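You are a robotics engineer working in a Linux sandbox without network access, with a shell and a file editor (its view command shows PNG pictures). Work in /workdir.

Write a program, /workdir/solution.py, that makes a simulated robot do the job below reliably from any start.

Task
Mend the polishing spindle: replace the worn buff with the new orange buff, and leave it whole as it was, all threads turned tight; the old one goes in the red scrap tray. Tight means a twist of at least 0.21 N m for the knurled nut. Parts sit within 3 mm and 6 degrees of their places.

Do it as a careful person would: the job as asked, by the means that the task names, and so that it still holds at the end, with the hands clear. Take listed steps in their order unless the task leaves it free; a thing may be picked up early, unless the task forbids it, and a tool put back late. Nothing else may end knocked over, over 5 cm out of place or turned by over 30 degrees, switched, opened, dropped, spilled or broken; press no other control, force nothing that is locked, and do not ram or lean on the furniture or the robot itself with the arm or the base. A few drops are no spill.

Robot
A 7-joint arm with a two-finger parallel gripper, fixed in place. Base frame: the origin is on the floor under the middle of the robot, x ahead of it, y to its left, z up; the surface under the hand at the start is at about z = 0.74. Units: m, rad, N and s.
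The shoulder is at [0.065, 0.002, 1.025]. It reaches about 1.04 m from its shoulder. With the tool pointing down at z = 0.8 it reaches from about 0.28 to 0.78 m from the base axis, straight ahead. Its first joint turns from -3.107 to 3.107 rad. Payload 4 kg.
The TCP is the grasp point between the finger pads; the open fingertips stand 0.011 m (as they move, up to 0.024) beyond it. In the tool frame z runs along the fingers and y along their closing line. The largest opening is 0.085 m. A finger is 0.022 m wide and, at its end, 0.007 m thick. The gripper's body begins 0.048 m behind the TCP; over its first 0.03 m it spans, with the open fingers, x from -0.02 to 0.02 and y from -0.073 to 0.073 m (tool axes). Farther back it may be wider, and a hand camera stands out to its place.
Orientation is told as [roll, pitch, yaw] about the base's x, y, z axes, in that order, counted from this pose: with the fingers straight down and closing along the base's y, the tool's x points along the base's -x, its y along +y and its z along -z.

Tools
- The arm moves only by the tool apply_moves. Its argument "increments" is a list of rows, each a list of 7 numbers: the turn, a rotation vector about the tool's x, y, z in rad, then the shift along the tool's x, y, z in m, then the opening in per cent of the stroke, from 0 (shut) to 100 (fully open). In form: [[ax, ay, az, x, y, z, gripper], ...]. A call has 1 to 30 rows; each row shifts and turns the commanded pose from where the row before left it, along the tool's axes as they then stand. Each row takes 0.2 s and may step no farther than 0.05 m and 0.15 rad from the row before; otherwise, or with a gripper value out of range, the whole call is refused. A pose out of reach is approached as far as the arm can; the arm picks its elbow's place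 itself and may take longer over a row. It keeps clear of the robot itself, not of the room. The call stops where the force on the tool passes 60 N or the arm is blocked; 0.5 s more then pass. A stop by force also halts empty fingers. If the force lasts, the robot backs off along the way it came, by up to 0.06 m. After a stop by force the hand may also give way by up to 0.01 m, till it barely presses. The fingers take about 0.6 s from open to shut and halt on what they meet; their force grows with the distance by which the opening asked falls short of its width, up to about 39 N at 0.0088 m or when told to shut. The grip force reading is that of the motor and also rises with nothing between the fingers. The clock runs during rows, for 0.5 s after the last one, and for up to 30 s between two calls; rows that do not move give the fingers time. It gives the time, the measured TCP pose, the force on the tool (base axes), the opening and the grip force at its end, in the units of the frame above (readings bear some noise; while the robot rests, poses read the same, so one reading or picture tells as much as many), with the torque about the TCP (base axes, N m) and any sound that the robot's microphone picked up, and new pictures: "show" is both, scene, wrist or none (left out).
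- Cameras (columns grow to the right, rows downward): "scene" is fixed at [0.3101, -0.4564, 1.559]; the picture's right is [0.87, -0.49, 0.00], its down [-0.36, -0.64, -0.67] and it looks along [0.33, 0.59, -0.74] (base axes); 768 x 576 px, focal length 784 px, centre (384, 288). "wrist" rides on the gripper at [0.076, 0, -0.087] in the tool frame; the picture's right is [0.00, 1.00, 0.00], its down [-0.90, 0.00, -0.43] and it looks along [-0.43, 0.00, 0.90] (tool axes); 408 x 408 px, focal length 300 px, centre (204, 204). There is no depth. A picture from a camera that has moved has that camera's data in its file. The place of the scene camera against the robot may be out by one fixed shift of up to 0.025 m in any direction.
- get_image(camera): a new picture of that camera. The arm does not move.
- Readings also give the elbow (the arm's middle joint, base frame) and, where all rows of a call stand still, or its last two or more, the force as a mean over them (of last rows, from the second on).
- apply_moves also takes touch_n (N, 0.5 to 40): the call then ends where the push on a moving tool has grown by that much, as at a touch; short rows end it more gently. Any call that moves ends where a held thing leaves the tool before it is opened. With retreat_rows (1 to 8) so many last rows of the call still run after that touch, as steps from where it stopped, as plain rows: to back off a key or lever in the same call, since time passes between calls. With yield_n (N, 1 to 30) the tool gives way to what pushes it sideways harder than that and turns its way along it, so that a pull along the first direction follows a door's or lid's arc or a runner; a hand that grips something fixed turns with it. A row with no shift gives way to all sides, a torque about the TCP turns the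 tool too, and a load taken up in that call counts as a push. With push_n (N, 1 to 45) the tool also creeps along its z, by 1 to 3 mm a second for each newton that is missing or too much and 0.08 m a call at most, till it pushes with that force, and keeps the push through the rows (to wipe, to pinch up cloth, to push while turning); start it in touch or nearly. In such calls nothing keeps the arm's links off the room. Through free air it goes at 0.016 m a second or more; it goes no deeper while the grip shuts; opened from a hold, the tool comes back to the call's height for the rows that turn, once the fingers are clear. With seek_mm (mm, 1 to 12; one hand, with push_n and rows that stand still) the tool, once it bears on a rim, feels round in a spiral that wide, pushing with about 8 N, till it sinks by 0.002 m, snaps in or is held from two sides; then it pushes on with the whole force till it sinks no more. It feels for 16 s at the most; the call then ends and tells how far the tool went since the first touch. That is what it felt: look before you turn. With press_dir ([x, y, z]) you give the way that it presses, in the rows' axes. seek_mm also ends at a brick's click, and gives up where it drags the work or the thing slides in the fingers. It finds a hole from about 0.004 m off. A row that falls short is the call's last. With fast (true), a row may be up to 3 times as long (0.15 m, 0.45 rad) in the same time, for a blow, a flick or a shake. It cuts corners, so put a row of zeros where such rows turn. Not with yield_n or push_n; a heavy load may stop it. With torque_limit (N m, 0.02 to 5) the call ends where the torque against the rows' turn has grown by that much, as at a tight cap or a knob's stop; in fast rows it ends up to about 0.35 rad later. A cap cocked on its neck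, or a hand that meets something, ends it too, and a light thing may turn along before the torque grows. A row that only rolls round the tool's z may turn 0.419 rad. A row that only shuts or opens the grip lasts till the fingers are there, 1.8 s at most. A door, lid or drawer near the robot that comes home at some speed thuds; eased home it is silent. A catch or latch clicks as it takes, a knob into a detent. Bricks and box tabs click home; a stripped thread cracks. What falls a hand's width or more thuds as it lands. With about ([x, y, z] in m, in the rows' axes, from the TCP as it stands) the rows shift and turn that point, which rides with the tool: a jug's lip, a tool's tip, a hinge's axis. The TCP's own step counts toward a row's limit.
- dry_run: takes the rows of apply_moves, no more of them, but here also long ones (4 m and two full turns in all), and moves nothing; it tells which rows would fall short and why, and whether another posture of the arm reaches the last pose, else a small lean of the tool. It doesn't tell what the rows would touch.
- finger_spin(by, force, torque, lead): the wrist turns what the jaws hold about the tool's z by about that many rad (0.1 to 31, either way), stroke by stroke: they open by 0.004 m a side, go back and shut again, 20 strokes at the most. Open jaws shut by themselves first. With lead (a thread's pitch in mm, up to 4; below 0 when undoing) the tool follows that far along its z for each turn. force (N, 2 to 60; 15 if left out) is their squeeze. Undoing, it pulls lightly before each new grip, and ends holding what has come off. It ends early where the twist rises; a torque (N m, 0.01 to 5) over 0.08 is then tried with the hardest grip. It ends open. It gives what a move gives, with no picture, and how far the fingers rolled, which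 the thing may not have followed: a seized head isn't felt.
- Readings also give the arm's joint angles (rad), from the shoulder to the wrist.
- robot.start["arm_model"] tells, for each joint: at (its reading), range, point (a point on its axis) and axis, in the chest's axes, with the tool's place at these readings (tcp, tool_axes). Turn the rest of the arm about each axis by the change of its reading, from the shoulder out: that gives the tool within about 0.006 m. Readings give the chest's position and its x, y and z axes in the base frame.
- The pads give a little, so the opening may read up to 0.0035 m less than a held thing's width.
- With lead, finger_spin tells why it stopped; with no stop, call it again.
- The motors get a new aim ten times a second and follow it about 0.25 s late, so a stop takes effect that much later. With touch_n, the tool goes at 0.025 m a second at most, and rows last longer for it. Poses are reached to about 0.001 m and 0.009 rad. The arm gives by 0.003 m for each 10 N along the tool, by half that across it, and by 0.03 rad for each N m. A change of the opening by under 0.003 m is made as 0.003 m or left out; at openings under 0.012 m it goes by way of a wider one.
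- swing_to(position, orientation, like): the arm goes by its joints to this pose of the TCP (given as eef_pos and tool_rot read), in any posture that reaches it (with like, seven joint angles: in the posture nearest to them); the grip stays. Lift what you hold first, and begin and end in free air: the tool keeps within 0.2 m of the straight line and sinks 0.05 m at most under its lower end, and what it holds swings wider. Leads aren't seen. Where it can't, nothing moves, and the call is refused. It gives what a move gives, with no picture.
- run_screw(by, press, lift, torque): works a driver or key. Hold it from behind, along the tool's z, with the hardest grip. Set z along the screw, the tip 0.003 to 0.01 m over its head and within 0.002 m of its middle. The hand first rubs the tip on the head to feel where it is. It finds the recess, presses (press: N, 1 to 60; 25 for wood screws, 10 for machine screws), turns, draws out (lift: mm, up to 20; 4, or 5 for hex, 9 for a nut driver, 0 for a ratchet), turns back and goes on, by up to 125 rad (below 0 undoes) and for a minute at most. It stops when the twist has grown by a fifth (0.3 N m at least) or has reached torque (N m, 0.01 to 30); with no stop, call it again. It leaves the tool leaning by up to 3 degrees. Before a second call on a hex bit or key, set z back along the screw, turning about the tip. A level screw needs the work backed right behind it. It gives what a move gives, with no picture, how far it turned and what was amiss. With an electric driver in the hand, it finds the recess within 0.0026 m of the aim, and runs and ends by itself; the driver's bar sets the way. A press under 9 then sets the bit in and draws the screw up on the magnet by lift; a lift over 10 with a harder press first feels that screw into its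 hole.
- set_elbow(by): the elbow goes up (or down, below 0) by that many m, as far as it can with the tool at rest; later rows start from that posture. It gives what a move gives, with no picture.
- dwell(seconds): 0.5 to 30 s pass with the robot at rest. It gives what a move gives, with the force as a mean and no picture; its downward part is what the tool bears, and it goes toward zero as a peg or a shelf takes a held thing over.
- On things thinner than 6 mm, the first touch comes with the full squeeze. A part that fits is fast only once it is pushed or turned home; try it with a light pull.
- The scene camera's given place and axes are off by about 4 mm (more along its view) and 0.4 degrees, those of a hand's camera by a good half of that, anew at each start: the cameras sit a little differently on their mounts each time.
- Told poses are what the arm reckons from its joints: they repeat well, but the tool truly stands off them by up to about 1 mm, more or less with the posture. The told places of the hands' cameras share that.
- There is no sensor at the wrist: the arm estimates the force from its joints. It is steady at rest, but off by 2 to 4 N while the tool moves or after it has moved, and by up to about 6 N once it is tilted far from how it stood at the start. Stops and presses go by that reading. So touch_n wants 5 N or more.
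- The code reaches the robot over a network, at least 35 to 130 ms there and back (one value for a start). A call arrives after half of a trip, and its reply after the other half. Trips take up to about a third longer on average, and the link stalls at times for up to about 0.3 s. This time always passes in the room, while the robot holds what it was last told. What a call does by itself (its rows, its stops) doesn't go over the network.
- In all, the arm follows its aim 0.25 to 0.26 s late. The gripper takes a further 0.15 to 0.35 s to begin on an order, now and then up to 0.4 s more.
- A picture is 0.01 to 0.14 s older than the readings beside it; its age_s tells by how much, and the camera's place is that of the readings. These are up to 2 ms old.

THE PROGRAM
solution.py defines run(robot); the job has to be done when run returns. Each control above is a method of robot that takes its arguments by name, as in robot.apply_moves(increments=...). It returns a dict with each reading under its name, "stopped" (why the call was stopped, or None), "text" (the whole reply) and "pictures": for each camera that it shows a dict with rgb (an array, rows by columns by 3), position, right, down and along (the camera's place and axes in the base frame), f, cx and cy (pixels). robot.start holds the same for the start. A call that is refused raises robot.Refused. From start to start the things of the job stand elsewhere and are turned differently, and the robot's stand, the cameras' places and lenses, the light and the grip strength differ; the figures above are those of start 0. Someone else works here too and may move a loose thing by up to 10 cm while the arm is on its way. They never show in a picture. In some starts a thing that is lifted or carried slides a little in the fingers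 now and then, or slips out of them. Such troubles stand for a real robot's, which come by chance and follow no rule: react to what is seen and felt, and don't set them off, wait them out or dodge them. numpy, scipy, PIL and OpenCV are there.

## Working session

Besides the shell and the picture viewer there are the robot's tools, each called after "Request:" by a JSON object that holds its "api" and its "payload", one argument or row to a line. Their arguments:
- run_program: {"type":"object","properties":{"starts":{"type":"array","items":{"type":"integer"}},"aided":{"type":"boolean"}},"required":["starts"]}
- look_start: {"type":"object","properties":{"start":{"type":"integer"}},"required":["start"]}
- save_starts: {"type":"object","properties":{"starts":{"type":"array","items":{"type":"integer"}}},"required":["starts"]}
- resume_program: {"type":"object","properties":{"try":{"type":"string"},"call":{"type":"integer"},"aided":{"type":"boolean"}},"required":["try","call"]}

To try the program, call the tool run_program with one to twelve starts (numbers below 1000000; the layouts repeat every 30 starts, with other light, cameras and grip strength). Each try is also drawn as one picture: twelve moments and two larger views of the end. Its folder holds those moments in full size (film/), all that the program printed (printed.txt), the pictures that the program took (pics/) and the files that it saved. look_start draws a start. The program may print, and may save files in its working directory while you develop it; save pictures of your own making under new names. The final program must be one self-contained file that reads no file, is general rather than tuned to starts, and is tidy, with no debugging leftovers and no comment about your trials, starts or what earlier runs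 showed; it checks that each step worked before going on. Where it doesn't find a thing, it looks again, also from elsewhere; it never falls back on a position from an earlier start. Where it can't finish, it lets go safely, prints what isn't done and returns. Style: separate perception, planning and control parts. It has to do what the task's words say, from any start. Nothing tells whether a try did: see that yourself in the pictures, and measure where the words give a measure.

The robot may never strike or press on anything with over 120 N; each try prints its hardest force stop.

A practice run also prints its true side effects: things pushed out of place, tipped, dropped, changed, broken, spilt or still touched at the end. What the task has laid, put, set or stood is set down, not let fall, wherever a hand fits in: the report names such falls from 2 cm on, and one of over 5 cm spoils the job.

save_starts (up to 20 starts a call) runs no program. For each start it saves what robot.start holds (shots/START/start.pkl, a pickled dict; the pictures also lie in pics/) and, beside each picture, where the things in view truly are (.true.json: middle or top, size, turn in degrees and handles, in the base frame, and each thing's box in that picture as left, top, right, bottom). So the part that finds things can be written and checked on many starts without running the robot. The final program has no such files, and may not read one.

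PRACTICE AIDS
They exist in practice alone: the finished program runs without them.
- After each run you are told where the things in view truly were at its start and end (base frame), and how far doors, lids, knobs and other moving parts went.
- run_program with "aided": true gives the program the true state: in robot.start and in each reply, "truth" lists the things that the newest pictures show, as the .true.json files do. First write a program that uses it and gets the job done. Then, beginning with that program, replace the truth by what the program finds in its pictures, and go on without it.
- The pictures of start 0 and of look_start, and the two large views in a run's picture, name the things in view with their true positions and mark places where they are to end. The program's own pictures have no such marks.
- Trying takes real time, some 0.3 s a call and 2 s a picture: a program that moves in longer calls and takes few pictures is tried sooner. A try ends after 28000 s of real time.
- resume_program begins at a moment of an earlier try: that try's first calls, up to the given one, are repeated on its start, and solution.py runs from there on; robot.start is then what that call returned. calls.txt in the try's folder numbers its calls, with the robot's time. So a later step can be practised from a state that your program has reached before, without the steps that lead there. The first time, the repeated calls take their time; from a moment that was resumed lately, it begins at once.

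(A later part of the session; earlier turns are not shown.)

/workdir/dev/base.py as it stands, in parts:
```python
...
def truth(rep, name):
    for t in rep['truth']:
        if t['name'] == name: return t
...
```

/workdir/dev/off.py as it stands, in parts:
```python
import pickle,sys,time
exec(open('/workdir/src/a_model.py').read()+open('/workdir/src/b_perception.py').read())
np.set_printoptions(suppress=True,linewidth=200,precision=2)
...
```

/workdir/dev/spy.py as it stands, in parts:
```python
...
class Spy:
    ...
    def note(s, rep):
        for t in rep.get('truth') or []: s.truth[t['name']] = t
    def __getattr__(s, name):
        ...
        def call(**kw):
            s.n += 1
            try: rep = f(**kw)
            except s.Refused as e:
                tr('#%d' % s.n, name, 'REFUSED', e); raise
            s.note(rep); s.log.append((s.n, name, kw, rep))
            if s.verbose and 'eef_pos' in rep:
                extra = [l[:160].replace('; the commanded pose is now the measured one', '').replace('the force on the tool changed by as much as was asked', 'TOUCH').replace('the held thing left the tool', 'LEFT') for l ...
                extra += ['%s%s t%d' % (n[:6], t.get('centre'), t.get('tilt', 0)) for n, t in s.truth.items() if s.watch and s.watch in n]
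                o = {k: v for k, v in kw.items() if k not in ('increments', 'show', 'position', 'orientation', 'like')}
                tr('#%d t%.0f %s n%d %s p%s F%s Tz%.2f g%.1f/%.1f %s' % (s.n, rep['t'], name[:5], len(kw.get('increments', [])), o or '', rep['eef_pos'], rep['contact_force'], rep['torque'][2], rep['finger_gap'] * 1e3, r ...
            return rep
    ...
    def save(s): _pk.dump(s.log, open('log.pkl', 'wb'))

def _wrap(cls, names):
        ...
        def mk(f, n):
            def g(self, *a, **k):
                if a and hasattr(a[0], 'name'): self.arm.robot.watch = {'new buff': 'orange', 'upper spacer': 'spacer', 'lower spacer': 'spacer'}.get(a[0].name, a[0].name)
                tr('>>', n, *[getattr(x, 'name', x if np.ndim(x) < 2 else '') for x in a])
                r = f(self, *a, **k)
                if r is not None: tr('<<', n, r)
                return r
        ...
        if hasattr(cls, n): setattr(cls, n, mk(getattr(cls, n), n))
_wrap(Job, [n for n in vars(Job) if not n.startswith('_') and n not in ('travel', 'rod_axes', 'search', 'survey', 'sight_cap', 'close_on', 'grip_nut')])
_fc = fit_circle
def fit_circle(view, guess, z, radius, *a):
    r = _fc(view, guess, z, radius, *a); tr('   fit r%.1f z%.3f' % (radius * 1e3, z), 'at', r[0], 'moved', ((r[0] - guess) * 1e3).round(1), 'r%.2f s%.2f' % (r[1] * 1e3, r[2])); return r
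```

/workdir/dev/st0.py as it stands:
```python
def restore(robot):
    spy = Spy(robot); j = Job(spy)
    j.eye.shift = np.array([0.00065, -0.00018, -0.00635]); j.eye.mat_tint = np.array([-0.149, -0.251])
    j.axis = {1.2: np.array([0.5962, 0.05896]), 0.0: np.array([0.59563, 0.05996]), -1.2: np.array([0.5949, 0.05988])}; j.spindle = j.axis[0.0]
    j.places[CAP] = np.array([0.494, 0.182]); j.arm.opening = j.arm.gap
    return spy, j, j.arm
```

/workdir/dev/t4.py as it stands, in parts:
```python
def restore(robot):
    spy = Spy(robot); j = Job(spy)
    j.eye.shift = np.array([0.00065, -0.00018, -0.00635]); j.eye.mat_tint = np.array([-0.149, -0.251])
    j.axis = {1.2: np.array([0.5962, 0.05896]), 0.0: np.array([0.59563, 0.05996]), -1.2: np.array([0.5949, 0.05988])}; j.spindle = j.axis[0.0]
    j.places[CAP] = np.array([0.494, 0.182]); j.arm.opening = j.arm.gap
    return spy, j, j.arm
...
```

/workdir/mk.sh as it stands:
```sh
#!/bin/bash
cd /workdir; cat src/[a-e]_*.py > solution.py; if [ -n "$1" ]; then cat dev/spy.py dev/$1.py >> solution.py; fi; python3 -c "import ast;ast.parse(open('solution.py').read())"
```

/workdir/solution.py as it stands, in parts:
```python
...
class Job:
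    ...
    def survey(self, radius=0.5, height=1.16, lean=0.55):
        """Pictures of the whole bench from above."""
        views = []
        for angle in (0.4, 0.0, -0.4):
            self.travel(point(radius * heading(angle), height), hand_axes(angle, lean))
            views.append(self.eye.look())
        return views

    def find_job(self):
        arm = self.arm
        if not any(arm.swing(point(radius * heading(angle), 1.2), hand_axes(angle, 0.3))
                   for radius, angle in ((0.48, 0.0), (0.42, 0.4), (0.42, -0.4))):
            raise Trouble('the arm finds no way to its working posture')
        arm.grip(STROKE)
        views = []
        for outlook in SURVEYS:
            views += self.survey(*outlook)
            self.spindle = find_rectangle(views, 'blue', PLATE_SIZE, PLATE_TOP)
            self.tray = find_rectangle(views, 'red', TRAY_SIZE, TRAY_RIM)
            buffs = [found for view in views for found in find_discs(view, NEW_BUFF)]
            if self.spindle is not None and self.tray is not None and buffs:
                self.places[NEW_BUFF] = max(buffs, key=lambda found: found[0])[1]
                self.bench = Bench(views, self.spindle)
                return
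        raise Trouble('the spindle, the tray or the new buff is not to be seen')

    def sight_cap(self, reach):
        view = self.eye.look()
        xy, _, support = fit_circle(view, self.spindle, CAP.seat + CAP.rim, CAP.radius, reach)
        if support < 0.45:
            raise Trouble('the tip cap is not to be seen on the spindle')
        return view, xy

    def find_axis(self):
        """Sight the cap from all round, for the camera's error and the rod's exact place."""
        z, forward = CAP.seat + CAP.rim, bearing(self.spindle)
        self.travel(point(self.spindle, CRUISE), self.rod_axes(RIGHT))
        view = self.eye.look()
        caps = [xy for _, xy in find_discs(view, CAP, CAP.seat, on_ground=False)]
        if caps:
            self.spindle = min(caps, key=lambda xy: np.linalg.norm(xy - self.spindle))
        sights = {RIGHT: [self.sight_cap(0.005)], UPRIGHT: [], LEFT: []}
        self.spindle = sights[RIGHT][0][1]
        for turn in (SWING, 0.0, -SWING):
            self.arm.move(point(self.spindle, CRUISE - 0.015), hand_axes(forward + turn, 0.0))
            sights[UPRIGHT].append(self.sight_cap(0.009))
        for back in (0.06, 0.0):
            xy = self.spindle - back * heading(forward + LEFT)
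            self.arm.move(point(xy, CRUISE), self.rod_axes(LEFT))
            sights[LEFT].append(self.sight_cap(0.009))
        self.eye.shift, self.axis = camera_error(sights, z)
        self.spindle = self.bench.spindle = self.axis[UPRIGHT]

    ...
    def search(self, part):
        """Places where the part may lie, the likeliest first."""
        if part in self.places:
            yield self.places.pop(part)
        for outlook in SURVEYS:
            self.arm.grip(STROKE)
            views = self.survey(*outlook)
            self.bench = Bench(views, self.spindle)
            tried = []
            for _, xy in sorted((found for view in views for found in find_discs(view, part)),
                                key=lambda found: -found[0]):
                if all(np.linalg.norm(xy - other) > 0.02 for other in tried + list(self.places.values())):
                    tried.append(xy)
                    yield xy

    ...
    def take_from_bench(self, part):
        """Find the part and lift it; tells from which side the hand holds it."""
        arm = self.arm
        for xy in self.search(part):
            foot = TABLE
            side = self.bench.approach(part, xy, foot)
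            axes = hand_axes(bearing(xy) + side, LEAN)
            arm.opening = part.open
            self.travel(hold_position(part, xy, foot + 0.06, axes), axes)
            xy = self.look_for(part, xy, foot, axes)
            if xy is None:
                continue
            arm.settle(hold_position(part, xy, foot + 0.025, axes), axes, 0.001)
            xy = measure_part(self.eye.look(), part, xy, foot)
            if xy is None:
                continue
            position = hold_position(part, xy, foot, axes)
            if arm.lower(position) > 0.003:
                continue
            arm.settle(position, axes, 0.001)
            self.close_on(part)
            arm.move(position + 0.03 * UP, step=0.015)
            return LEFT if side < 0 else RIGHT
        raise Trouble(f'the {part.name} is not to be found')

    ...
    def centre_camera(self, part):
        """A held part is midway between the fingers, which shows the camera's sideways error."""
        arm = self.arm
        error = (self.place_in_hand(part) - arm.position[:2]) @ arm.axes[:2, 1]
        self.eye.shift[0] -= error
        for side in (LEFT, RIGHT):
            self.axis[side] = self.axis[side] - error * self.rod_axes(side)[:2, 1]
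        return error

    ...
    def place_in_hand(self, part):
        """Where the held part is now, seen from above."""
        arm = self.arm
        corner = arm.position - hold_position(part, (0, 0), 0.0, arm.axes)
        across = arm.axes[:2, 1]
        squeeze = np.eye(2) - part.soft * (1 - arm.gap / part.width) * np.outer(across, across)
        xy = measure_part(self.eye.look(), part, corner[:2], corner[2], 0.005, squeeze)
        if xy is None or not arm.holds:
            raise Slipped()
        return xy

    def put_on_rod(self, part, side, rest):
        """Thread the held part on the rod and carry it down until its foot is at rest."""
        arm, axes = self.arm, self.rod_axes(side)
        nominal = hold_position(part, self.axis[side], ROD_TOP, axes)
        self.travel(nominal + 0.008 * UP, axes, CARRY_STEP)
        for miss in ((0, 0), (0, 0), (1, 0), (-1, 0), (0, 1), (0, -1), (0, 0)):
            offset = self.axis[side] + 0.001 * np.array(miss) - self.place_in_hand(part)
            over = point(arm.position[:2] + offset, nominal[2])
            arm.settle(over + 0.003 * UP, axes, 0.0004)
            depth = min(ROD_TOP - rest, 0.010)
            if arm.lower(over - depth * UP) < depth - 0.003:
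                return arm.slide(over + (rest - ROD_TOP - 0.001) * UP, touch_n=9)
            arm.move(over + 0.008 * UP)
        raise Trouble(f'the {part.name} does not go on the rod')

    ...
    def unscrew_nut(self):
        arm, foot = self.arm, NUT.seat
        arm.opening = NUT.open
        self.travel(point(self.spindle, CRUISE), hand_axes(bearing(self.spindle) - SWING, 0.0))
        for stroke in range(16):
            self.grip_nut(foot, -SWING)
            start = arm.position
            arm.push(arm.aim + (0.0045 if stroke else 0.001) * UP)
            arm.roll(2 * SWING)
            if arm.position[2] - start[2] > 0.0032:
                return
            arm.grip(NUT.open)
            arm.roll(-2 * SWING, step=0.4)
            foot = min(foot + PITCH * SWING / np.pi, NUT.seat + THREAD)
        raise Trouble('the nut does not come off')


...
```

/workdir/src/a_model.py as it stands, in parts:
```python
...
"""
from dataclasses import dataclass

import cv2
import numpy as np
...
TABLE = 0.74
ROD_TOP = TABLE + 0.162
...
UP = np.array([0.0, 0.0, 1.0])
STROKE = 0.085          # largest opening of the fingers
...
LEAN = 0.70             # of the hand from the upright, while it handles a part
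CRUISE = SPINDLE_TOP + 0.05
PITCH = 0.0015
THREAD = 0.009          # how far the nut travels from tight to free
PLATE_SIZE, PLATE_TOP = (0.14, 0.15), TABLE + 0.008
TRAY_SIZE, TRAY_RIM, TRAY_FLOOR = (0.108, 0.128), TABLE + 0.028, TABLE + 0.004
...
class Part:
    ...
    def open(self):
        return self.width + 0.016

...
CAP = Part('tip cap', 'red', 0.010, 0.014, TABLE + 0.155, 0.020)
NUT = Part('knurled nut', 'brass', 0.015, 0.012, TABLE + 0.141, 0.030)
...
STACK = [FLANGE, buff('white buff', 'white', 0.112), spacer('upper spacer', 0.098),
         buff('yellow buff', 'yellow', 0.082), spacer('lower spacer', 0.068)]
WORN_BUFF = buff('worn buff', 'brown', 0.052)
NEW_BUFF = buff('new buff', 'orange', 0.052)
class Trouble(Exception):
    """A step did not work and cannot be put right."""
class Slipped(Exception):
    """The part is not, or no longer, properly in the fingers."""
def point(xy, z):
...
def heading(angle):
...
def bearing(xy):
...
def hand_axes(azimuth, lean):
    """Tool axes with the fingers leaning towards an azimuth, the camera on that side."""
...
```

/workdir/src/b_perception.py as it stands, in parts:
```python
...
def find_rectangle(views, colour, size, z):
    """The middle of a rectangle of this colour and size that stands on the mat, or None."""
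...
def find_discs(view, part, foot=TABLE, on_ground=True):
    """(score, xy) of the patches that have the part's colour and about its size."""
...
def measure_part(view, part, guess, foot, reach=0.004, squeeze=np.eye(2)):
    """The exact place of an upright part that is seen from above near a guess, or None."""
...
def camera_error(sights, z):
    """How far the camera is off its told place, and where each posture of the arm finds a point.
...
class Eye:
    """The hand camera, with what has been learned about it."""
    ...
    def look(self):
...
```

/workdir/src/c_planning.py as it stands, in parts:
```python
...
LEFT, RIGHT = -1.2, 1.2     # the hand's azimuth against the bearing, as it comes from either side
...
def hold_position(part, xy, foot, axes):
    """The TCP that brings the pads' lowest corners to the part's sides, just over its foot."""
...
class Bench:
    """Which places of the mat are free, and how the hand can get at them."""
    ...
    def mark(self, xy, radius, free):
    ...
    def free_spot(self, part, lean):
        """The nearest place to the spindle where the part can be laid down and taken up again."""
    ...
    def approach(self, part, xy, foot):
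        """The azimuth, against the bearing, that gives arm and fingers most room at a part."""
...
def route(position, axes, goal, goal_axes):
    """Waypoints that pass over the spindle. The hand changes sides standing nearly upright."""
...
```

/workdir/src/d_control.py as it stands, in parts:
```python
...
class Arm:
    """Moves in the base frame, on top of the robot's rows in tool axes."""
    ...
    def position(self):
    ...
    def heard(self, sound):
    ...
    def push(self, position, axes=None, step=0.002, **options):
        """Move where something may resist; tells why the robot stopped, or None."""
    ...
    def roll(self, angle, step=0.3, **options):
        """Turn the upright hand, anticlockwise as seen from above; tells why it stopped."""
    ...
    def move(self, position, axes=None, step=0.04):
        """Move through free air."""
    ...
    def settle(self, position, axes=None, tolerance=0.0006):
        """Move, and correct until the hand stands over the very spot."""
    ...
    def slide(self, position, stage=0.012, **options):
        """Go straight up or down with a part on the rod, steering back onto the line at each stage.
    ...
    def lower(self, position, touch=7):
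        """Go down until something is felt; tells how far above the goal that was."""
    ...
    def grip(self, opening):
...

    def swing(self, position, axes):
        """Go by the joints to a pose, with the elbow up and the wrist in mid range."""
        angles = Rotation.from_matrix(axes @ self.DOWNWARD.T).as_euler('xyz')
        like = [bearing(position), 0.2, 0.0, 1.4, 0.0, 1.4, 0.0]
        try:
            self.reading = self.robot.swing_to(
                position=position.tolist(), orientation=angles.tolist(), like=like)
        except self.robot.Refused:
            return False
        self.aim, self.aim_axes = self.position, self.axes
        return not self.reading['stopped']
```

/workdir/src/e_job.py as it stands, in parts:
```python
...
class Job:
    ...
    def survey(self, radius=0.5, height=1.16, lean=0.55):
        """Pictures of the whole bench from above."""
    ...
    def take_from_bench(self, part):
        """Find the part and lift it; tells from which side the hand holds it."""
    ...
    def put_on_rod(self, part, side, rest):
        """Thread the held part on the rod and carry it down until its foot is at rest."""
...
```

Request:
{"api": "resume_program", "payload": {
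  "try": "020_start0",
  "call": 39,
  "aided": true
}}

```text
start 0: the program ran to its end; ended at 189 s after 45 calls; force stops 0; side effects: buff nut is still touched; picture: runs/023_start0/film.png
truly, at the start (base frame, m): new orange buff middle [0.593, -0.147, 0.748], turned 118.0 degrees; yellow buff middle [0.595, 0.06, 0.83], turned -90.0 degrees; white buff middle [0.595, 0.06, 0.86], turned -90.0 degrees; steel flange middle [0.595, 0.06, 0.874], turned -90.0 degrees; knurled nut middle [0.595, 0.06, 0.887], turned -90.0 degrees; red tip cap middle [0.595, 0.06, 0.905], turned -90.0 degrees; worn buff middle [0.595, 0.06, 0.8], turned -90.0 degrees; red scrap tray top [0.655, 0.28, 0.744], turned -90.0 degrees
truly, at the end (base frame, m): new orange buff middle [0.593, -0.147, 0.748], turned 118.0 degrees; yellow buff middle [0.595, 0.06, 0.83], turned -90.0 degrees; white buff middle [0.595, 0.06, 0.86], turned -90.0 degrees; steel flange middle [0.595, 0.06, 0.874], turned -90.0 degrees; knurled nut middle [0.595, 0.06, 0.887], turned -121.0 degrees; red tip cap middle [0.495, 0.182, 0.749], turned -75.0 degrees; worn buff middle [0.595, 0.06, 0.8], turned -90.0 degrees; scrap tray middle [0.655, 0.28, 0.754], turned -90.0 degrees; leaflet middle [0.848, -0.055, 0.873], turned -87.0 degrees
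undo [1.239 Tz0.14 y-90] [1.248 Tz0.06 y-90] [1.262 Tz0.01 y-90] [1.269 Tz0.06 y-89] [1.286 Tz0.07 y-88] [1.295 Tz-0.01 y-88] [1.309 Tz0.13 y-87] [1.409 Tz0.13 y-82] [1.511 Tz0.02 y-76] [1.611 Tz0.02 y-70]
spin 0.25 [0.975 Tz-0.04 y-107] : 0.367 strokes: 2 stopped: the twist at the wrist rose to the torque asked for
undo [0.975 Tz-0.03 y-107] [0.985 Tz-0.12 y-107] [0.995 Tz-0.09 y-106] [1.007 Tz-0.15 y-105] [1.019 Tz-0.16 y-105] [1.030 Tz-0.17 y-104] [1.043 Tz-0.14 y-103] [1.143 Tz0.07 y-98] [1.245 Tz-0.09 y-92] [1.346 Tz-0.04 y-86]
spin 0.45 [0.820 Tz0.01 y-115] : 0.297 strokes: 2 stopped: the twist at the wrist rose to the torque asked for
undo [0.820 Tz0.07 y-115] [0.827 Tz-0.03 y-115] [0.844 Tz-0.04 y-114] [0.852 Tz-0.03 y-114] [0.864 Tz-0.16 y-113] [0.881 Tz-0.03 y-112] [0.889 Tz-0.01 y-112] [0.991 Tz0.03 y-106] [1.089 Tz0.12 y-101] [1.194 Tz-0.12 y-95]
spin 0.6 [0.297 Tz-0.05 y-131] : 3.002 strokes: 2
spin 0.9 [0.450 Tz0.13 y-136] : 3.002 strokes: 3
spin 1.5 [0.588 Tz0.12 y-142] : 3.002 strokes: 3
undo [0.588 Tz0.03 y-142] [0.597 Tz-0.04 y-142] [0.614 Tz0.01 y-141] [0.623 Tz0.02 y-140] [0.632 Tz-0.08 y-140] [0.651 Tz-0.01 y-139] [0.658 Tz-0.14 y-138] [0.759 Tz0.05 y-132] [0.864 Tz-0.06 y-126] [0.962 Tz0.04 y-121]
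```

```bash
cd /workdir && cat dev/st0.py > dev/t4.py; cat >> dev/t4.py <<'EOF'
def run(robot):
    spy, j, arm = restore(robot)
    arm.move(point(arm.position, CRUISE), step=0.02)
    views = j.survey(); j.bench = Bench(views, j.spindle)
    side = j.take_from_bench(CAP)
    try: print(j.put_on_rod(CAP, side, CAP.seat))
    except Trouble as e: print(e)
    home = hold_position(CAP, j.axis[side], CAP.seat, arm.aim_axes)
    def st(): return '[aim%.1f z%.1f F%.0f c%.3f%s]' % ((arm.aim[2] - home[2]) * 1e3, (arm.position[2] - home[2]) * 1e3, arm.reading['contact_force'][2], spy.truth['red tip cap']['centre'][2], ' ' + arm.reading['text'].split('heard')[1][:10] if 'heard' in arm.reading['text'] else '')
    out = [st()]
    for k in range(8):
        arm.push(arm.aim - 0.0015 * UP); out.append(st())
    print(*out); out = []
    arm.push(point(arm.aim, arm.position[2]))
    for k in range(8):
        arm.push(arm.aim + 0.001 * UP); out.append(st())
    print(*out)
    spy.save()
EOF
./mk.sh t4
```

```text
(no output)
```

Request:
{"api": "resume_program", "payload": {
  "try": "021_start0",
  "call": 405,
  "aided": true
}}

```text
start 0: the program ran to its end; ended at 813 s after 40 calls; force stops 0; side effects: buff cap is still touched; picture: runs/024_start0/film.png
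truly, at the start (base frame, m): new orange buff middle [0.593, -0.147, 0.748], turned 118.0 degrees; yellow buff middle [0.595, 0.06, 0.83], turned -90.0 degrees; white buff middle [0.595, 0.06, 0.86], turned -90.0 degrees; steel flange middle [0.595, 0.06, 0.874], turned -90.0 degrees; knurled nut middle [0.595, 0.06, 0.887], turned -90.0 degrees; red tip cap middle [0.595, 0.06, 0.905], turned -90.0 degrees; worn buff middle [0.595, 0.06, 0.8], turned -90.0 degrees; red scrap tray top [0.655, 0.28, 0.744], turned -90.0 degrees
truly, at the end (base frame, m): new orange buff middle [0.595, 0.06, 0.8], turned 114.0 degrees; yellow buff middle [0.595, 0.06, 0.83], turned -89.0 degrees; white buff middle [0.595, 0.06, 0.86], turned -83.0 degrees; steel flange middle [0.595, 0.06, 0.874], turned -89.0 degrees; knurled nut middle [0.595, 0.06, 0.887], turned 141.0 degrees; red tip cap middle [0.595, 0.06, 0.905], turned -88.0 degrees; worn buff middle [0.651, 0.278, 0.752], turned -71.0 degrees; scrap tray middle [0.655, 0.28, 0.754], turned -90.0 degrees; leaflet middle [0.848, -0.055, 0.873], turned -87.0 degrees
0.001071887101665614
[aim-0.0 z0.1 F2 c0.906] [aim-1.5 z-0.0 F5 c0.906] [aim-3.0 z-0.1 F7 c0.906] [aim-4.5 z-0.2 F9 c0.906] [aim-6.0 z-1.1 F10 c0.905 : snap] [aim-7.5 z-1.1 F13 c0.905] [aim-9.0 z-1.1 F15 c0.905] [aim-10.5 z-1.1 F18 c0.905] [aim-12.0 z-1.1 F20 c0.905]
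[aim-0.1 z-1.0 F-0 c0.905] [aim0.9 z-1.0 F-2 c0.905] [aim1.9 z-1.0 F-4 c0.905] [aim2.9 z-1.0 F-5 c0.905] [aim3.9 z-1.0 F-7 c0.905] [aim4.9 z-1.0 F-9 c0.905] [aim5.9 z-1.0 F-11 c0.905] [aim6.9 z-1.0 F-12 c0.905]
```

```bash
cd /workdir && python3 - <<'EOF'
p='src/d_control.py'; s=open(p).read()
s=s.replace('''    def swing(self, position, axes):''','''    def spin(self, angle, torque):
        """Turn a nut clockwise, stroke by stroke; tells how far, and whether the twist was reached."""
        self.reading = self.robot.finger_spin(by=angle, force=15, torque=torque, lead=1000 * PITCH)
        self.aim, self.aim_axes, self.opening = self.position, self.axes, self.gap
        rolled = re.search(r'fingers rolled: (\\S+)', self.reading['text'])
        return float(rolled[1]) if rolled else 0.0, 'rose to the torque' in self.reading['text']

    def unwind(self):
        """Roll the upright hand back until it faces along the bearing, the way it came."""
        wrist = self.reading['joint angles'][6]
        ahead = bearing(self.axes[:2, 0]) - bearing(self.position) - wrist
        self.roll(-wrist - np.arctan2(np.sin(ahead), np.cos(ahead)))

    def swing(self, position, axes):''')
open(p,'w').write(s)
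p='src/a_model.py'; s=open(p).read()
s=s.replace("from dataclasses","import re\nfrom dataclasses")
open(p,'w').write(s)
EOF
cat > src/e_job.py <<'EOF'


# ------------------------------------------------------------------ the steps of the job

UPRIGHT = 0.0
SWING = 2.0             # the hand turns this far to either side of the bearing to undo the nut
TWISTS = (0.40, 0.35, 0.30)     # N m asked of the nut; less only where the fingers slip first
CARRY_STEP = 0.025
DEEPER = 0.007          # on the rod the fingers reach below a buff, so that it may slide a little
SURVEYS = ((0.5, 1.16, 0.55), (0.6, 1.08, 0.6), (0.42, 1.1, 0.3))    # radius, height, lean
TRIES = 4


class Job:
    def __init__(self, robot):
        self.arm = Arm(robot)
        self.eye = Eye(self.arm)
        self.bench = None
        self.spindle = self.tray = None
        self.axis = {}      # the rod's xy as the arm reckons it, for LEFT, UPRIGHT and RIGHT
        self.places = {}    # where each loose part was last known to lie

    def steps(self):
        """The job in its order, as (description, action)."""
        def each(verb, action, parts):
            return [(f'{verb} the {part.name}', partial(action, part)) for part in parts]

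        return [('find the spindle, the tray and the new buff', self.find_job),
                ('measure the spindle', self.find_axis),
                *each('take off', self.take_off, [CAP, NUT, *STACK, WORN_BUFF]),
                ('put the worn buff in the tray', self.see_to_scrap),
                *each('put on', self.put_on, [NEW_BUFF, *STACK[::-1], NUT]),
                ('tighten the nut', self.tighten_nut),
                *each('put on', self.put_on, [CAP]),
                ('check that the worn buff is still in the tray', self.see_to_scrap)]

    def travel(self, goal, axes, step=0.04):
        for position, tool in route(self.arm.position, self.arm.aim_axes, goal, axes):
            self.arm.move(position, tool, step)

    def rod_axes(self, side):
        return hand_axes(bearing(self.spindle) + side, LEAN)

    def let_go(self, part):
        self.arm.grip(part.open)
        self.arm.move(point(self.arm.position, max(self.arm.position[2], CRUISE)), step=0.02)

    # ---- finding things

    def survey(self, radius, height, lean):
        """Pictures of the whole bench from above."""
        views = []
        for angle in (0.4, 0.0, -0.4):
            self.travel(point(radius * heading(angle), height), hand_axes(angle, lean))
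            views.append(self.eye.look())
        return views

    def find_job(self):
        arm = self.arm
        if not any(arm.swing(point(radius * heading(angle), 1.2), hand_axes(angle, 0.3))
                   for radius, angle in ((0.48, 0.0), (0.42, 0.4), (0.42, -0.4))):
            raise Trouble('the arm finds no way to its working posture')
        arm.grip(STROKE)
        views = []
        for outlook in SURVEYS:
            views += self.survey(*outlook)
            self.spindle = find_rectangle(views, 'blue', PLATE_SIZE, PLATE_TOP)
            self.tray = find_rectangle(views, 'red', TRAY_SIZE, TRAY_RIM)
            buffs = [found for view in views for found in find_discs(view, NEW_BUFF)]
            if self.spindle is not None and self.tray is not None and buffs:
                self.places[NEW_BUFF] = max(buffs, key=lambda found: found[0])[1]
                self.bench = Bench(views, self.spindle)
                return
        raise Trouble('the spindle, the tray or the new buff is not to be seen')

    def sight_cap(self, reach):
        view = self.eye.look()
        xy, _, support = fit_circle(view, self.spindle, CAP.seat + CAP.rim, CAP.radius, reach)
        if support < 0.45:
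            raise Trouble('the tip cap is not to be seen on the spindle')
        return view, xy

    def find_axis(self):
        """Sight the cap from all round, for the camera's error and the rod's exact place."""
        z, forward = CAP.seat + CAP.rim, bearing(self.spindle)
        self.travel(point(self.spindle, CRUISE), self.rod_axes(RIGHT))
        view = self.eye.look()
        caps = [xy for _, xy in find_discs(view, CAP, CAP.seat, on_ground=False)]
        if caps:
            self.spindle = min(caps, key=lambda xy: np.linalg.norm(xy - self.spindle))
        sights = {RIGHT: [self.sight_cap(0.005)], UPRIGHT: [], LEFT: []}
        self.spindle = sights[RIGHT][0][1]
        for turn in (SWING, 0.0, -SWING):
            self.arm.move(point(self.spindle, CRUISE - 0.015), hand_axes(forward + turn, 0.0))
            sights[UPRIGHT].append(self.sight_cap(0.009))
        for back in (0.06, 0.0):
            xy = self.spindle - back * heading(forward + LEFT)
            self.arm.move(point(xy, CRUISE), self.rod_axes(LEFT))
            sights[LEFT].append(self.sight_cap(0.009))
        self.eye.shift, self.axis = camera_error(sights, z)
        self.spindle = self.bench.spindle = self.axis[UPRIGHT]

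    def centre_camera(self, part):
        """A held part is midway between the fingers, which shows the camera's sideways error."""
        arm = self.arm
        error = (self.place_in_hand(part) - arm.position[:2]) @ arm.axes[:2, 1]
        self.eye.shift[0] -= error
        for side in (LEFT, RIGHT):
            self.axis[side] = self.axis[side] - error * self.rod_axes(side)[:2, 1]

    def find_tray(self):
        """Find the tray anew; gives the picture that shows it."""
        azimuth = bearing(self.tray) + LEFT
        outlooks = [(point(self.tray - back * heading(azimuth), CRUISE + 0.04), hand_axes(azimuth, LEAN))
                    for back in (0.15, 0.24)]
        outlooks += [(point(radius * heading(angle), height), hand_axes(angle, lean))
                     for radius, height, lean in SURVEYS for angle in (0.4, 0.0)]
        for position, axes in outlooks:
            self.travel(position, axes, CARRY_STEP)
            view = self.eye.look()
            tray = find_rectangle([view], 'red', TRAY_SIZE, TRAY_RIM)
            if tray is not None:
                self.tray = tray
                return view
        raise Trouble('the scrap tray is not to be seen')

    def look_for(self, part, near, foot):
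        """The part's exact place, if it is close to where the camera looks down."""
        view = self.eye.look()
        for _, xy in sorted(find_discs(view, part, foot), key=lambda f: np.linalg.norm(f[1] - near)):
            if np.linalg.norm(xy - near) < 0.03:
                return measure_part(view, part, xy, foot)
        return None

    def map_bench(self, outlook=SURVEYS[0]):
        self.arm.opening = STROKE
        views = self.survey(*outlook)
        self.bench = Bench(views, self.spindle)
        return views

    def search(self, part):
        """Places where the part may lie, the likeliest first."""
        if part in self.places:
            yield self.places.pop(part)
        for outlook in SURVEYS:
            views = self.map_bench(outlook)
            tried = []
            for _, xy in sorted((found for view in views for found in find_discs(view, part)),
                                key=lambda found: -found[0]):
                if all(np.linalg.norm(xy - other) > 0.02 for other in tried + list(self.places.values())):
                    tried.append(xy)
                    yield xy

    def place_in_hand(self, part):
        """Where the held part is now, seen from above."""
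        arm = self.arm
        corner = arm.position - hold_position(part, (0, 0), 0.0, arm.axes)
        across = arm.axes[:2, 1]
        squeeze = np.eye(2) - part.soft * (1 - arm.gap / part.width) * np.outer(across, across)
        xy = measure_part(self.eye.look(), part, corner[:2], corner[2], 0.005, squeeze)
        if xy is None or not arm.holds:
            raise Slipped()
        return xy

    # ---- parts on the bench

    def close_on(self, part):
        """Grip; tells whether the part is in the fingers, and opens them again if it is not."""
        arm = self.arm
        arm.grip(part.shut)
        if part.soft and not arm.holds:
            arm.grip(part.shut)
        if arm.holds and abs(arm.gap - part.width + 0.003 * part.soft) < 0.003 + 0.003 * part.soft:
            return True
        arm.grip(part.open)
        return False

    def take_from_bench(self, part):
        """Find the part and lift it; tells from which side the hand holds it."""
        arm = self.arm
        for xy in self.search(part):
            foot = TABLE
            side = self.bench.approach(part, xy, foot)
            axes = hand_axes(bearing(xy) + side, LEAN)
            arm.opening = part.open
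            self.travel(hold_position(part, xy, foot + 0.06, axes), axes)
            xy = self.look_for(part, xy, foot)
            if xy is None:
                continue
            arm.settle(hold_position(part, xy, foot + 0.025, axes), axes, 0.001)
            xy = measure_part(self.eye.look(), part, xy, foot)
            if xy is None:
                continue
            position = hold_position(part, xy, foot, axes)
            if arm.lower(position) > 0.003:
                continue
            arm.settle(position, axes, 0.001)
            if self.close_on(part):
                arm.move(position + 0.03 * UP, step=0.015)
                return LEFT if side < 0 else RIGHT
        raise Trouble(f'the {part.name} is not to be found')

    def set_down(self, part, xy, floor, lean):
        arm, axes = self.arm, hand_axes(bearing(xy) + LEFT, lean)
        position = hold_position(part, xy, floor, axes)
        self.travel(position + 0.03 * UP, axes, CARRY_STEP)
        if not arm.holds:
            raise Slipped()
        arm.lower(position - 0.001 * UP)
        self.let_go(part)

    def park(self, part, lean=LEAN):
        xy = self.bench.free_spot(part, lean)
        self.set_down(part, xy, TABLE, lean)
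        self.places[part] = xy
        self.bench.mark(xy, part.radius, False)

    def scrap(self):
        self.find_tray()
        self.set_down(WORN_BUFF, self.tray, TRAY_FLOOR, LEAN)

    def see_to_scrap(self):
        """Look whether the worn buff lies in the tray, and fetch it if it does not."""
        for _ in range(TRIES):
            view = self.find_tray()
            if any(np.linalg.norm(xy - self.tray) < 0.045
                   for _, xy in find_discs(view, WORN_BUFF, TRAY_FLOOR, on_ground=False)):
                return
            try:
                self.take_from_bench(WORN_BUFF)
                self.scrap()
            except Slipped:
                self.let_go(WORN_BUFF)
        raise Trouble('the worn buff does not stay in the tray')

    # ---- taking parts off the rod

    def grip_on_rod(self, part, foot):
        """Grip where the part sits on the rod; tells whether it is there."""
        arm, axes = self.arm, self.rod_axes(LEFT)
        position = hold_position(part, self.axis[LEFT], foot - DEEPER * part.soft, axes)
        arm.opening = part.open
        self.travel(point(position, CRUISE), axes)
        if arm.lower(position + 0.005 * UP, touch=9) > 0.003:
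            raise Trouble(f'something is in the way of the {part.name} on the rod')
        arm.settle(position, axes, 0.0004)
        return self.close_on(part)

    def lift_off_rod(self, part):
        arm = self.arm
        clear = hold_position(part, self.axis[LEFT], ROD_TOP + 0.008, arm.aim_axes)
        if part is CAP:
            arm.move(clear + 0.005 * UP, step=0.002)
            self.centre_camera(CAP)
        elif arm.slide(clear) > 0.003:
            raise Slipped()

    def grip_nut(self, foot, turn):
        arm, axes = self.arm, hand_axes(bearing(self.spindle) + turn, 0.0)
        arm.settle(hold_position(NUT, self.axis[UPRIGHT], foot - 0.001, axes), axes)
        return self.close_on(NUT)

    def unscrew_nut(self, foot):
        """Turn the nut under a light pull until it lifts; tells whether it was there."""
        arm = self.arm
        arm.opening = NUT.open
        self.travel(point(self.spindle, CRUISE), hand_axes(bearing(self.spindle) - SWING, 0.0))
        for stroke in range(16):
            if not self.grip_nut(foot, -SWING):
                return False
            start = arm.position
            arm.push(arm.aim + (0.0045 if stroke else 0.001) * UP)
            arm.roll(2 * SWING)
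            if arm.holds and arm.position[2] - start[2] > 0.0032:
                arm.move(point(arm.position, CRUISE), step=0.005)
                arm.unwind()
                return True
            arm.grip(NUT.open)
            arm.unwind(-SWING)
            foot = min(foot + PITCH * SWING / np.pi, NUT.seat + THREAD)
        raise Trouble('the nut does not come off')

    def take_off(self, part):
        """Take a part off the spindle and lay it down. One that falls off is looked for later."""
        for attempt in range(TRIES):
            try:
                if part is NUT:
                    there = self.unscrew_nut(NUT.seat + THREAD * (attempt > 0))
                elif there := self.grip_on_rod(part, part.seat):
                    self.lift_off_rod(part)
                if not there and attempt == 0:
                    raise Trouble(f'the {part.name} is not on the spindle')
                if not there:
                    self.map_bench()
                elif part is WORN_BUFF:
                    self.scrap()
                else:
                    self.park(part, 0.0 if part is NUT else LEAN)
                return
            except Slipped:
                self.let_go(part)
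        raise Trouble(f'the {part.name} keeps slipping back')

    # ---- putting parts on the rod

    def thread_on(self, part, side, rest):
        """Thread the held part on the rod and carry it down until its foot is at rest."""
        arm, axes = self.arm, self.rod_axes(side)
        nominal = hold_position(part, self.axis[side], ROD_TOP, axes)
        self.travel(nominal + 0.008 * UP, axes, CARRY_STEP)
        for miss in ((0, 0), (0, 0), (1, 0), (-1, 0), (0, 1), (0, -1), (0, 0)):
            offset = self.axis[side] + 0.001 * np.array(miss) - self.place_in_hand(part)
            over = point(arm.position[:2] + offset, nominal[2])
            arm.settle(over + 0.003 * UP, axes, 0.0004)
            depth = min(ROD_TOP - rest, 0.010)
            if arm.lower(over - depth * UP) < depth - 0.003:
                if arm.slide(over + (rest - ROD_TOP - 0.001) * UP, touch_n=9) < 0.004:
                    return
            arm.slide(over + 0.008 * UP)
        raise Trouble(f'the {part.name} does not go on the rod')

    def press_cap_home(self):
        arm = self.arm
        for depth in (0.010, 0.016, 0.020):
            arm.push(point(arm.aim, arm.position[2] - depth))
            snapped, seated = arm.heard('snap'), arm.position[2]
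            arm.push(point(arm.aim, seated + 0.003 * (not snapped)))
            if not arm.holds:
                raise Slipped()
            if snapped or arm.position[2] - seated < 0.0012:
                return
        raise Trouble('the tip cap does not snap on')

    def put_on(self, part):
        rest = part.seat + THREAD * (part is NUT)
        for _ in range(TRIES):
            try:
                self.thread_on(part, self.take_from_bench(part), rest)
            except Slipped:
                self.let_go(part)
                if not self.grip_on_rod(part, rest):
                    continue
            if part is CAP:
                self.press_cap_home()
            self.let_go(part)
            return
        raise Trouble(f'the {part.name} keeps slipping from the fingers')

    def tighten_nut(self):
        arm, axes = self.arm, hand_axes(bearing(self.spindle), 0.0)
        full = 2 * np.pi * THREAD / PITCH
        self.travel(point(self.spindle, CRUISE), axes)
        arm.settle(hold_position(NUT, self.axis[UPRIGHT], NUT.seat + THREAD - 0.001, axes), axes)
        turned, tight = 0.0, False
        for twist in TWISTS:
            goal = max(full, turned) + 2 * np.pi
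            for _ in range(8):
                if not tight and turned < goal - 0.2:
                    angle, tight = arm.spin(min(goal - turned, 31), twist)
                    turned += angle
        tight = tight and arm.spin(1.5, TWISTS[-1])[1]
        self.let_go(NUT)
        arm.unwind()
        if not tight or turned < 0.8 * full:
            raise Trouble('the nut does not come down tight')

    # ---- ending

    def clear_hands(self):
        """Set down whatever is held, and take the hand up and out of the way."""
        arm = self.arm
        arm.grip(STROKE)
        arm.move(point(arm.position, max(arm.position[2], CRUISE + 0.05)))


def run(robot):
    job = Job(robot)
    steps = job.steps()
    try:
        while steps:
            steps[0][1]()
            steps.pop(0)
    except (Trouble, Slipped, robot.Refused) as trouble:
        print(f'Stopped: {trouble}. Not done:', '; '.join(name for name, _ in steps))
    job.clear_hands()
EOF
python3 - <<'EOF'
p='/workdir/src/a_model.py'; s=open(p).read()
s=s.replace("from dataclasses import dataclass\n","from dataclasses import dataclass\nfrom functools import partial\n")
open(p,'w').write(s)
p='/workdir/src/d_control.py'; s=open(p).read()
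s=s.replace('''    def unwind(self):
        """Roll the upright hand back until it faces along the bearing, the way it came."""''','''    def unwind(self, turn=0.0):
        """Roll the upright hand back, the way it came, to an azimuth against the bearing."""''')
s=s.replace("self.roll(-wrist - np.arctan2(np.sin(ahead), np.cos(ahead)))","self.roll(turn - wrist - np.arctan2(np.sin(ahead), np.cos(ahead)), step=0.4)")
open(p,'w').write(s)
p='/workdir/dev/spy.py'; s=open(p).read()
s=s.replace("('travel', 'rod_axes',","('steps', 'travel', 'rod_axes',").replace("if r is not None: tr","if r is not None and not isinstance(r, (View, list)): tr")
s=s.replace("if s.watch and s.watch in n]","if s.watch and s.watch in n and t.get('size', [0])[0] < 0.06 and n in s.seen]").replace("for t in rep.get('truth') or []: s.truth[t['name']] = t","s.seen = [t['name'] for t in rep.get('truth') or []]\n        for t in rep.get('truth') or []: s.truth[t['name']] = t")
open(p,'w').write(s)
EOF
cat > dev/t1.py <<'EOF'
_run = run
def run(robot):
    spy = Spy(robot)
    try: _run(spy)
    finally: spy.save()
EOF
./mk.sh t1
```

```text
(no output)
```

Request:
{"api": "run_program", "payload": {
  "starts": [1,2,3,4],
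  "aided": true
}}

```text
start 1: the program ran to its end; ended at 886 s after 432 calls; force stops 0; side effects: none; picture: runs/025_start1/film.png
truly, at the start (base frame, m): new orange buff middle [0.689, -0.24, 0.748], turned -8.0 degrees; black spacer middle [0.595, 0.01, 0.815], turned -90.0 degrees; yellow buff middle [0.595, 0.01, 0.83], turned -90.0 degrees; black spacer middle [0.595, 0.01, 0.845], turned -90.0 degrees; white buff middle [0.595, 0.01, 0.86], turned -90.0 degrees; steel flange middle [0.595, 0.01, 0.874], turned -90.0 degrees; knurled nut middle [0.595, 0.01, 0.887], turned -90.0 degrees; red tip cap middle [0.595, 0.01, 0.905], turned -90.0 degrees; worn buff middle [0.595, 0.01, 0.8], turned -90.0 degrees; red scrap tray top [0.655, 0.23, 0.744], turned -90.0 degrees
truly, at the end (base frame, m): new orange buff middle [0.595, 0.01, 0.8], turned 10.0 degrees; black spacer middle [0.595, 0.01, 0.815], turned -90.0 degrees; yellow buff middle [0.595, 0.01, 0.83], turned -83.0 degrees; black spacer middle [0.595, 0.01, 0.845], turned -90.0 degrees; white buff middle [0.595, 0.01, 0.86], turned -89.0 degrees; steel flange middle [0.595, 0.01, 0.874], turned -90.0 degrees; knurled nut middle [0.595, 0.01, 0.887], turned 137.0 degrees; red tip cap middle [0.595, 0.01, 0.905], turned -88.0 degrees; worn buff middle [0.649, 0.233, 0.752], turned -70.0 degrees; red scrap tray top [0.655, 0.23, 0.744], turned -90.0 degrees; scrap tray middle [0.655, 0.23, 0.754], turned -90.0 degrees; leaflet middle [0.872, 0.082, 0.873], turned -88.0 degrees; orange bung middle [0.775, 0.635, 0.756], turned -90.0 degrees

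start 2: the program ran to its end; ended at 865 s after 456 calls; force stops 0; side effects: none; picture: runs/025_start2/film.png
truly, at the start (base frame, m): new orange buff middle [0.695, -0.182, 0.748], turned -40.0 degrees; yellow buff middle [0.695, -0.04, 0.83], turned -90.0 degrees; white buff middle [0.695, -0.04, 0.86], turned -90.0 degrees; steel flange middle [0.695, -0.04, 0.874], turned -90.0 degrees; knurled nut middle [0.695, -0.04, 0.887], turned -90.0 degrees; red tip cap middle [0.695, -0.04, 0.905], turned -90.0 degrees; worn buff middle [0.695, -0.04, 0.8], turned -90.0 degrees; red scrap tray top [0.755, 0.18, 0.744], turned -90.0 degrees
truly, at the end (base frame, m): new orange buff middle [0.695, -0.04, 0.8], turned -32.0 degrees; yellow buff middle [0.695, -0.04, 0.83], turned -88.0 degrees; white buff middle [0.695, -0.04, 0.86], turned -88.0 degrees; steel flange middle [0.695, -0.04, 0.874], turned -89.0 degrees; knurled nut middle [0.695, -0.04, 0.887], turned 146.0 degrees; red tip cap middle [0.695, -0.04, 0.905], turned -88.0 degrees; worn buff middle [0.754, 0.183, 0.752], turned -71.0 degrees; red scrap tray top [0.755, 0.18, 0.744], turned -90.0 degrees; scrap tray middle [0.755, 0.18, 0.754], turned -90.0 degrees

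start 3: the program ran to its end; ended at 906 s after 442 calls; force stops 0; side effects: none; picture: runs/025_start3/film.png
truly, at the start (base frame, m): new orange buff middle [0.544, -0.197, 0.748], turned -91.0 degrees; yellow buff middle [0.645, -0.04, 0.83], turned -90.0 degrees; white buff middle [0.645, -0.04, 0.86], turned -90.0 degrees; steel flange middle [0.645, -0.04, 0.874], turned -90.0 degrees; knurled nut middle [0.645, -0.04, 0.887], turned -90.0 degrees; red tip cap middle [0.645, -0.04, 0.905], turned -90.0 degrees; worn buff middle [0.645, -0.04, 0.8], turned -90.0 degrees; red scrap tray top [0.705, 0.18, 0.744], turned -90.0 degrees
truly, at the end (base frame, m): new orange buff middle [0.645, -0.04, 0.8], turned -80.0 degrees; yellow buff middle [0.645, -0.041, 0.83], turned -87.0 degrees; white buff middle [0.645, -0.04, 0.86], turned -89.0 degrees; steel flange middle [0.645, -0.04, 0.874], turned -90.0 degrees; knurled nut middle [0.645, -0.04, 0.887], turned 132.0 degrees; red tip cap middle [0.645, -0.04, 0.905], turned -89.0 degrees; worn buff middle [0.703, 0.184, 0.752], turned -69.0 degrees; red scrap tray top [0.705, 0.18, 0.744], turned -90.0 degrees; scrap tray middle [0.705, 0.18, 0.754], turned -90.0 degrees; orange bung middle [0.825, 0.585, 0.756], turned -90.0 degrees

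start 4: the program ran to its end; ended at 837 s after 399 calls; force stops 0; side effects: none; picture: runs/025_start4/film.png
truly, at the start (base frame, m): new orange buff middle [0.611, -0.174, 0.748], turned -23.0 degrees; yellow buff middle [0.595, 0.01, 0.83], turned -90.0 degrees; white buff middle [0.595, 0.01, 0.86], turned -90.0 degrees; steel flange middle [0.595, 0.01, 0.874], turned -90.0 degrees; knurled nut middle [0.595, 0.01, 0.887], turned -90.0 degrees; red tip cap middle [0.595, 0.01, 0.905], turned -90.0 degrees; worn buff middle [0.595, 0.01, 0.8], turned -90.0 degrees; red scrap tray top [0.655, 0.23, 0.744], turned -90.0 degrees
truly, at the end (base frame, m): new orange buff middle [0.595, 0.01, 0.8], turned -6.0 degrees; yellow buff middle [0.595, 0.01, 0.83], turned -83.0 degrees; white buff middle [0.595, 0.01, 0.86], turned -83.0 degrees; steel flange middle [0.595, 0.01, 0.874], turned -89.0 degrees; knurled nut middle [0.595, 0.01, 0.887], turned 152.0 degrees; red tip cap middle [0.493, 0.135, 0.749], turned -75.0 degrees; worn buff middle [0.648, 0.232, 0.752], turned -70.0 degrees; red scrap tray top [0.655, 0.23, 0.744], turned -90.0 degrees; leaflet middle [0.867, -0.089, 0.873], turned -76.0 degrees; scrap tray middle [0.655, 0.23, 0.754], turned -90.0 degrees
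Stopped: the nut does not come down tight. Not done: tighten the nut; put on the tip cap; check that the worn buff is still in the tray
```

```bash
cd /workdir && for s in 1 2 3 4; do echo == $s; grep "finge" runs/025_start$s/trace.txt | sed "s/'force': 15, //; s/, 'lead': 1.5//; s/the twist at the wrist//; s/ F\[[^]]*\]//" | cut -c1-230; done; for s in 1 2 3 4; do echo $s $(grep -c LEFT runs/025_start$s/trace.txt) $(grep -c "place_in_hand [a-z]" runs/025_start$s/trace.txt) $(grep -c ">> grip_on_rod" runs/025_start$s/trace.txt) $(grep -c ">> map_bench" runs/025_start$s/trace.txt) $(grep -o "heard: [a-z]*" runs/025_start$s/trace.txt | sort | uniq -c); done
```

```text
== 1
#396 t682 finge n0 {'by': 31, 'torque': 0.4} p[0.5955, 0.0098, 0.9111] Tz0.08 g44.7/0.1 fingers rolled: 16.057 | strokes: 6 | knurle[0.595, 0.01, 0.892] t0
#397 t754 finge n0 {'by': 27.925297150257098, 'torque': 0.4} p[0.5952, 0.01, 0.9077] Tz-0.01 g44.4/0.2 fingers rolled: 15.708 | strokes: 6 | knurle[0.595, 0.01, 0.888] t0
#398 t821 finge n0 {'by': 12.217297150257096, 'torque': 0.4} p[0.5951, 0.0096, 0.9072] Tz0.04 g44.4/0.1 fingers rolled: 9.355 | strokes: 7 | knurle[0.595, 0.01, 0.887] t0
#399 t833 finge n0 {'by': 2.862297150257092, 'torque': 0.4} p[0.5951, 0.0102, 0.9073] Tz-0.01 g44.4/0.1 fingers rolled: 0.035 | strokes: 2 | stopped:  rose to the torque asked for | knurle[0.595, 0.01, 0.887] t0
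#400 t845 finge n0 {'by': 1.5, 'torque': 0.3} p[0.5951, 0.0103, 0.907] Tz0.03 g44.4/0.0 fingers rolled: 0.017 | strokes: 2 | stopped:  rose to the torque asked for | knurle[0.595, 0.01, 0.887] t0
== 2
#423 t694 finge n0 {'by': 31, 'torque': 0.4} p[0.6951, -0.0402, 0.9109] Tz0.05 g44.1/0.0 fingers rolled: 15.708 | strokes: 6 | knurle[0.695, -0.04, 0.892] t0
#424 t766 finge n0 {'by': 28.274297150257098, 'torque': 0.4} p[0.6943, -0.0398, 0.9077] Tz-0.03 g44.1/0.1 fingers rolled: 15.533 | strokes: 6 | knurle[0.695, -0.04, 0.888] t0
#425 t818 finge n0 {'by': 12.741297150257097, 'torque': 0.4} p[0.6948, -0.0402, 0.9062] Tz0.15 g44.5/0.1 fingers rolled: 7.418 | strokes: 5 | stopped:  rose to the torque asked for | knurle[0.695, -0.04, 0.887] t0
#426 t830 finge n0 {'by': 1.5, 'torque': 0.3} p[0.6946, -0.0401, 0.9062] Tz0.17 g44.5/0.0 fingers rolled: 0.017 | strokes: 2 | stopped:  rose to the torque asked for | knurle[0.695, -0.04, 0.887] t0
== 3
#409 t708 finge n0 {'by': 31, 'torque': 0.4} p[0.6451, -0.0405, 0.9123] Tz0.21 g44.5/0.0 fingers rolled: 15.882 | strokes: 6 | knurle[0.645, -0.04, 0.892] t0
#410 t780 finge n0 {'by': 28.1002971502571, 'torque': 0.4} p[0.6451, -0.0403, 0.9104] Tz0.08 g44.5/0.0 fingers rolled: 15.533 | strokes: 6 | knurle[0.645, -0.04, 0.888] t0
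#411 t846 finge n0 {'by': 12.567297150257097, 'torque': 0.4} p[0.6452, -0.0408, 0.9094] Tz-0.02 g44.5/0.0 fingers rolled: 9.355 | strokes: 7 | knurle[0.645, -0.04, 0.887] t0
#412 t858 finge n0 {'by': 3.2122971502571005, 'torque': 0.4} p[0.6452, -0.0404, 0.9091] Tz-0.12 g44.5/0.0 fingers rolled: 0.035 | strokes: 2 | stopped:  rose to the torque asked for | knurle[0.645, -0.04, 0.887] t0
#413 t869 finge n0 {'by': 1.5, 'torque': 0.3} p[0.645, -0.0403, 0.9089] Tz0.09 g44.5/0.1 fingers rolled: 0.035 | strokes: 2 | stopped:  rose to the torque asked for | knurle[0.645, -0.04, 0.887] t0
== 4
#391 t691 finge n0 {'by': 31, 'torque': 0.4} p[0.5951, 0.01, 0.9105] Tz-0.01 g44.6/0.0 fingers rolled: 16.057 | strokes: 6 | knurle[0.595, 0.01, 0.892] t0
#392 t750 finge n0 {'by': 27.925297150257098, 'torque': 0.4} p[0.5956, 0.0101, 0.9075] Tz0.13 g44.6/0.1 fingers rolled: 12.566 | strokes: 5 | knurle[0.595, 0.01, 0.889] t0
#393 t814 finge n0 {'by': 15.359297150257099, 'torque': 0.4} p[0.595, 0.01, 0.9068] Tz0.23 g43.6/0.0 fingers rolled: 10.385 | strokes: 6 | stopped:  rose to the torque asked for | knurle[0.595, 0.01, 0.887] t0
#394 t830 finge n0 {'by': 1.5, 'torque': 0.3} p[0.5949, 0.01, 0.9069] Tz0.12 g44.6/0.1 fingers rolled: 1.501 | strokes: 3 | knurle[0.595, 0.01, 0.887] t0
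1 4 9 7 0 1 heard: pop 1 heard: snap
2 2 9 8 0 1 heard: pop 1 heard: snap
3 1 9 7 0 1 heard: pop 1 heard: snap
4 1 8 7 0 1 heard: pop
```

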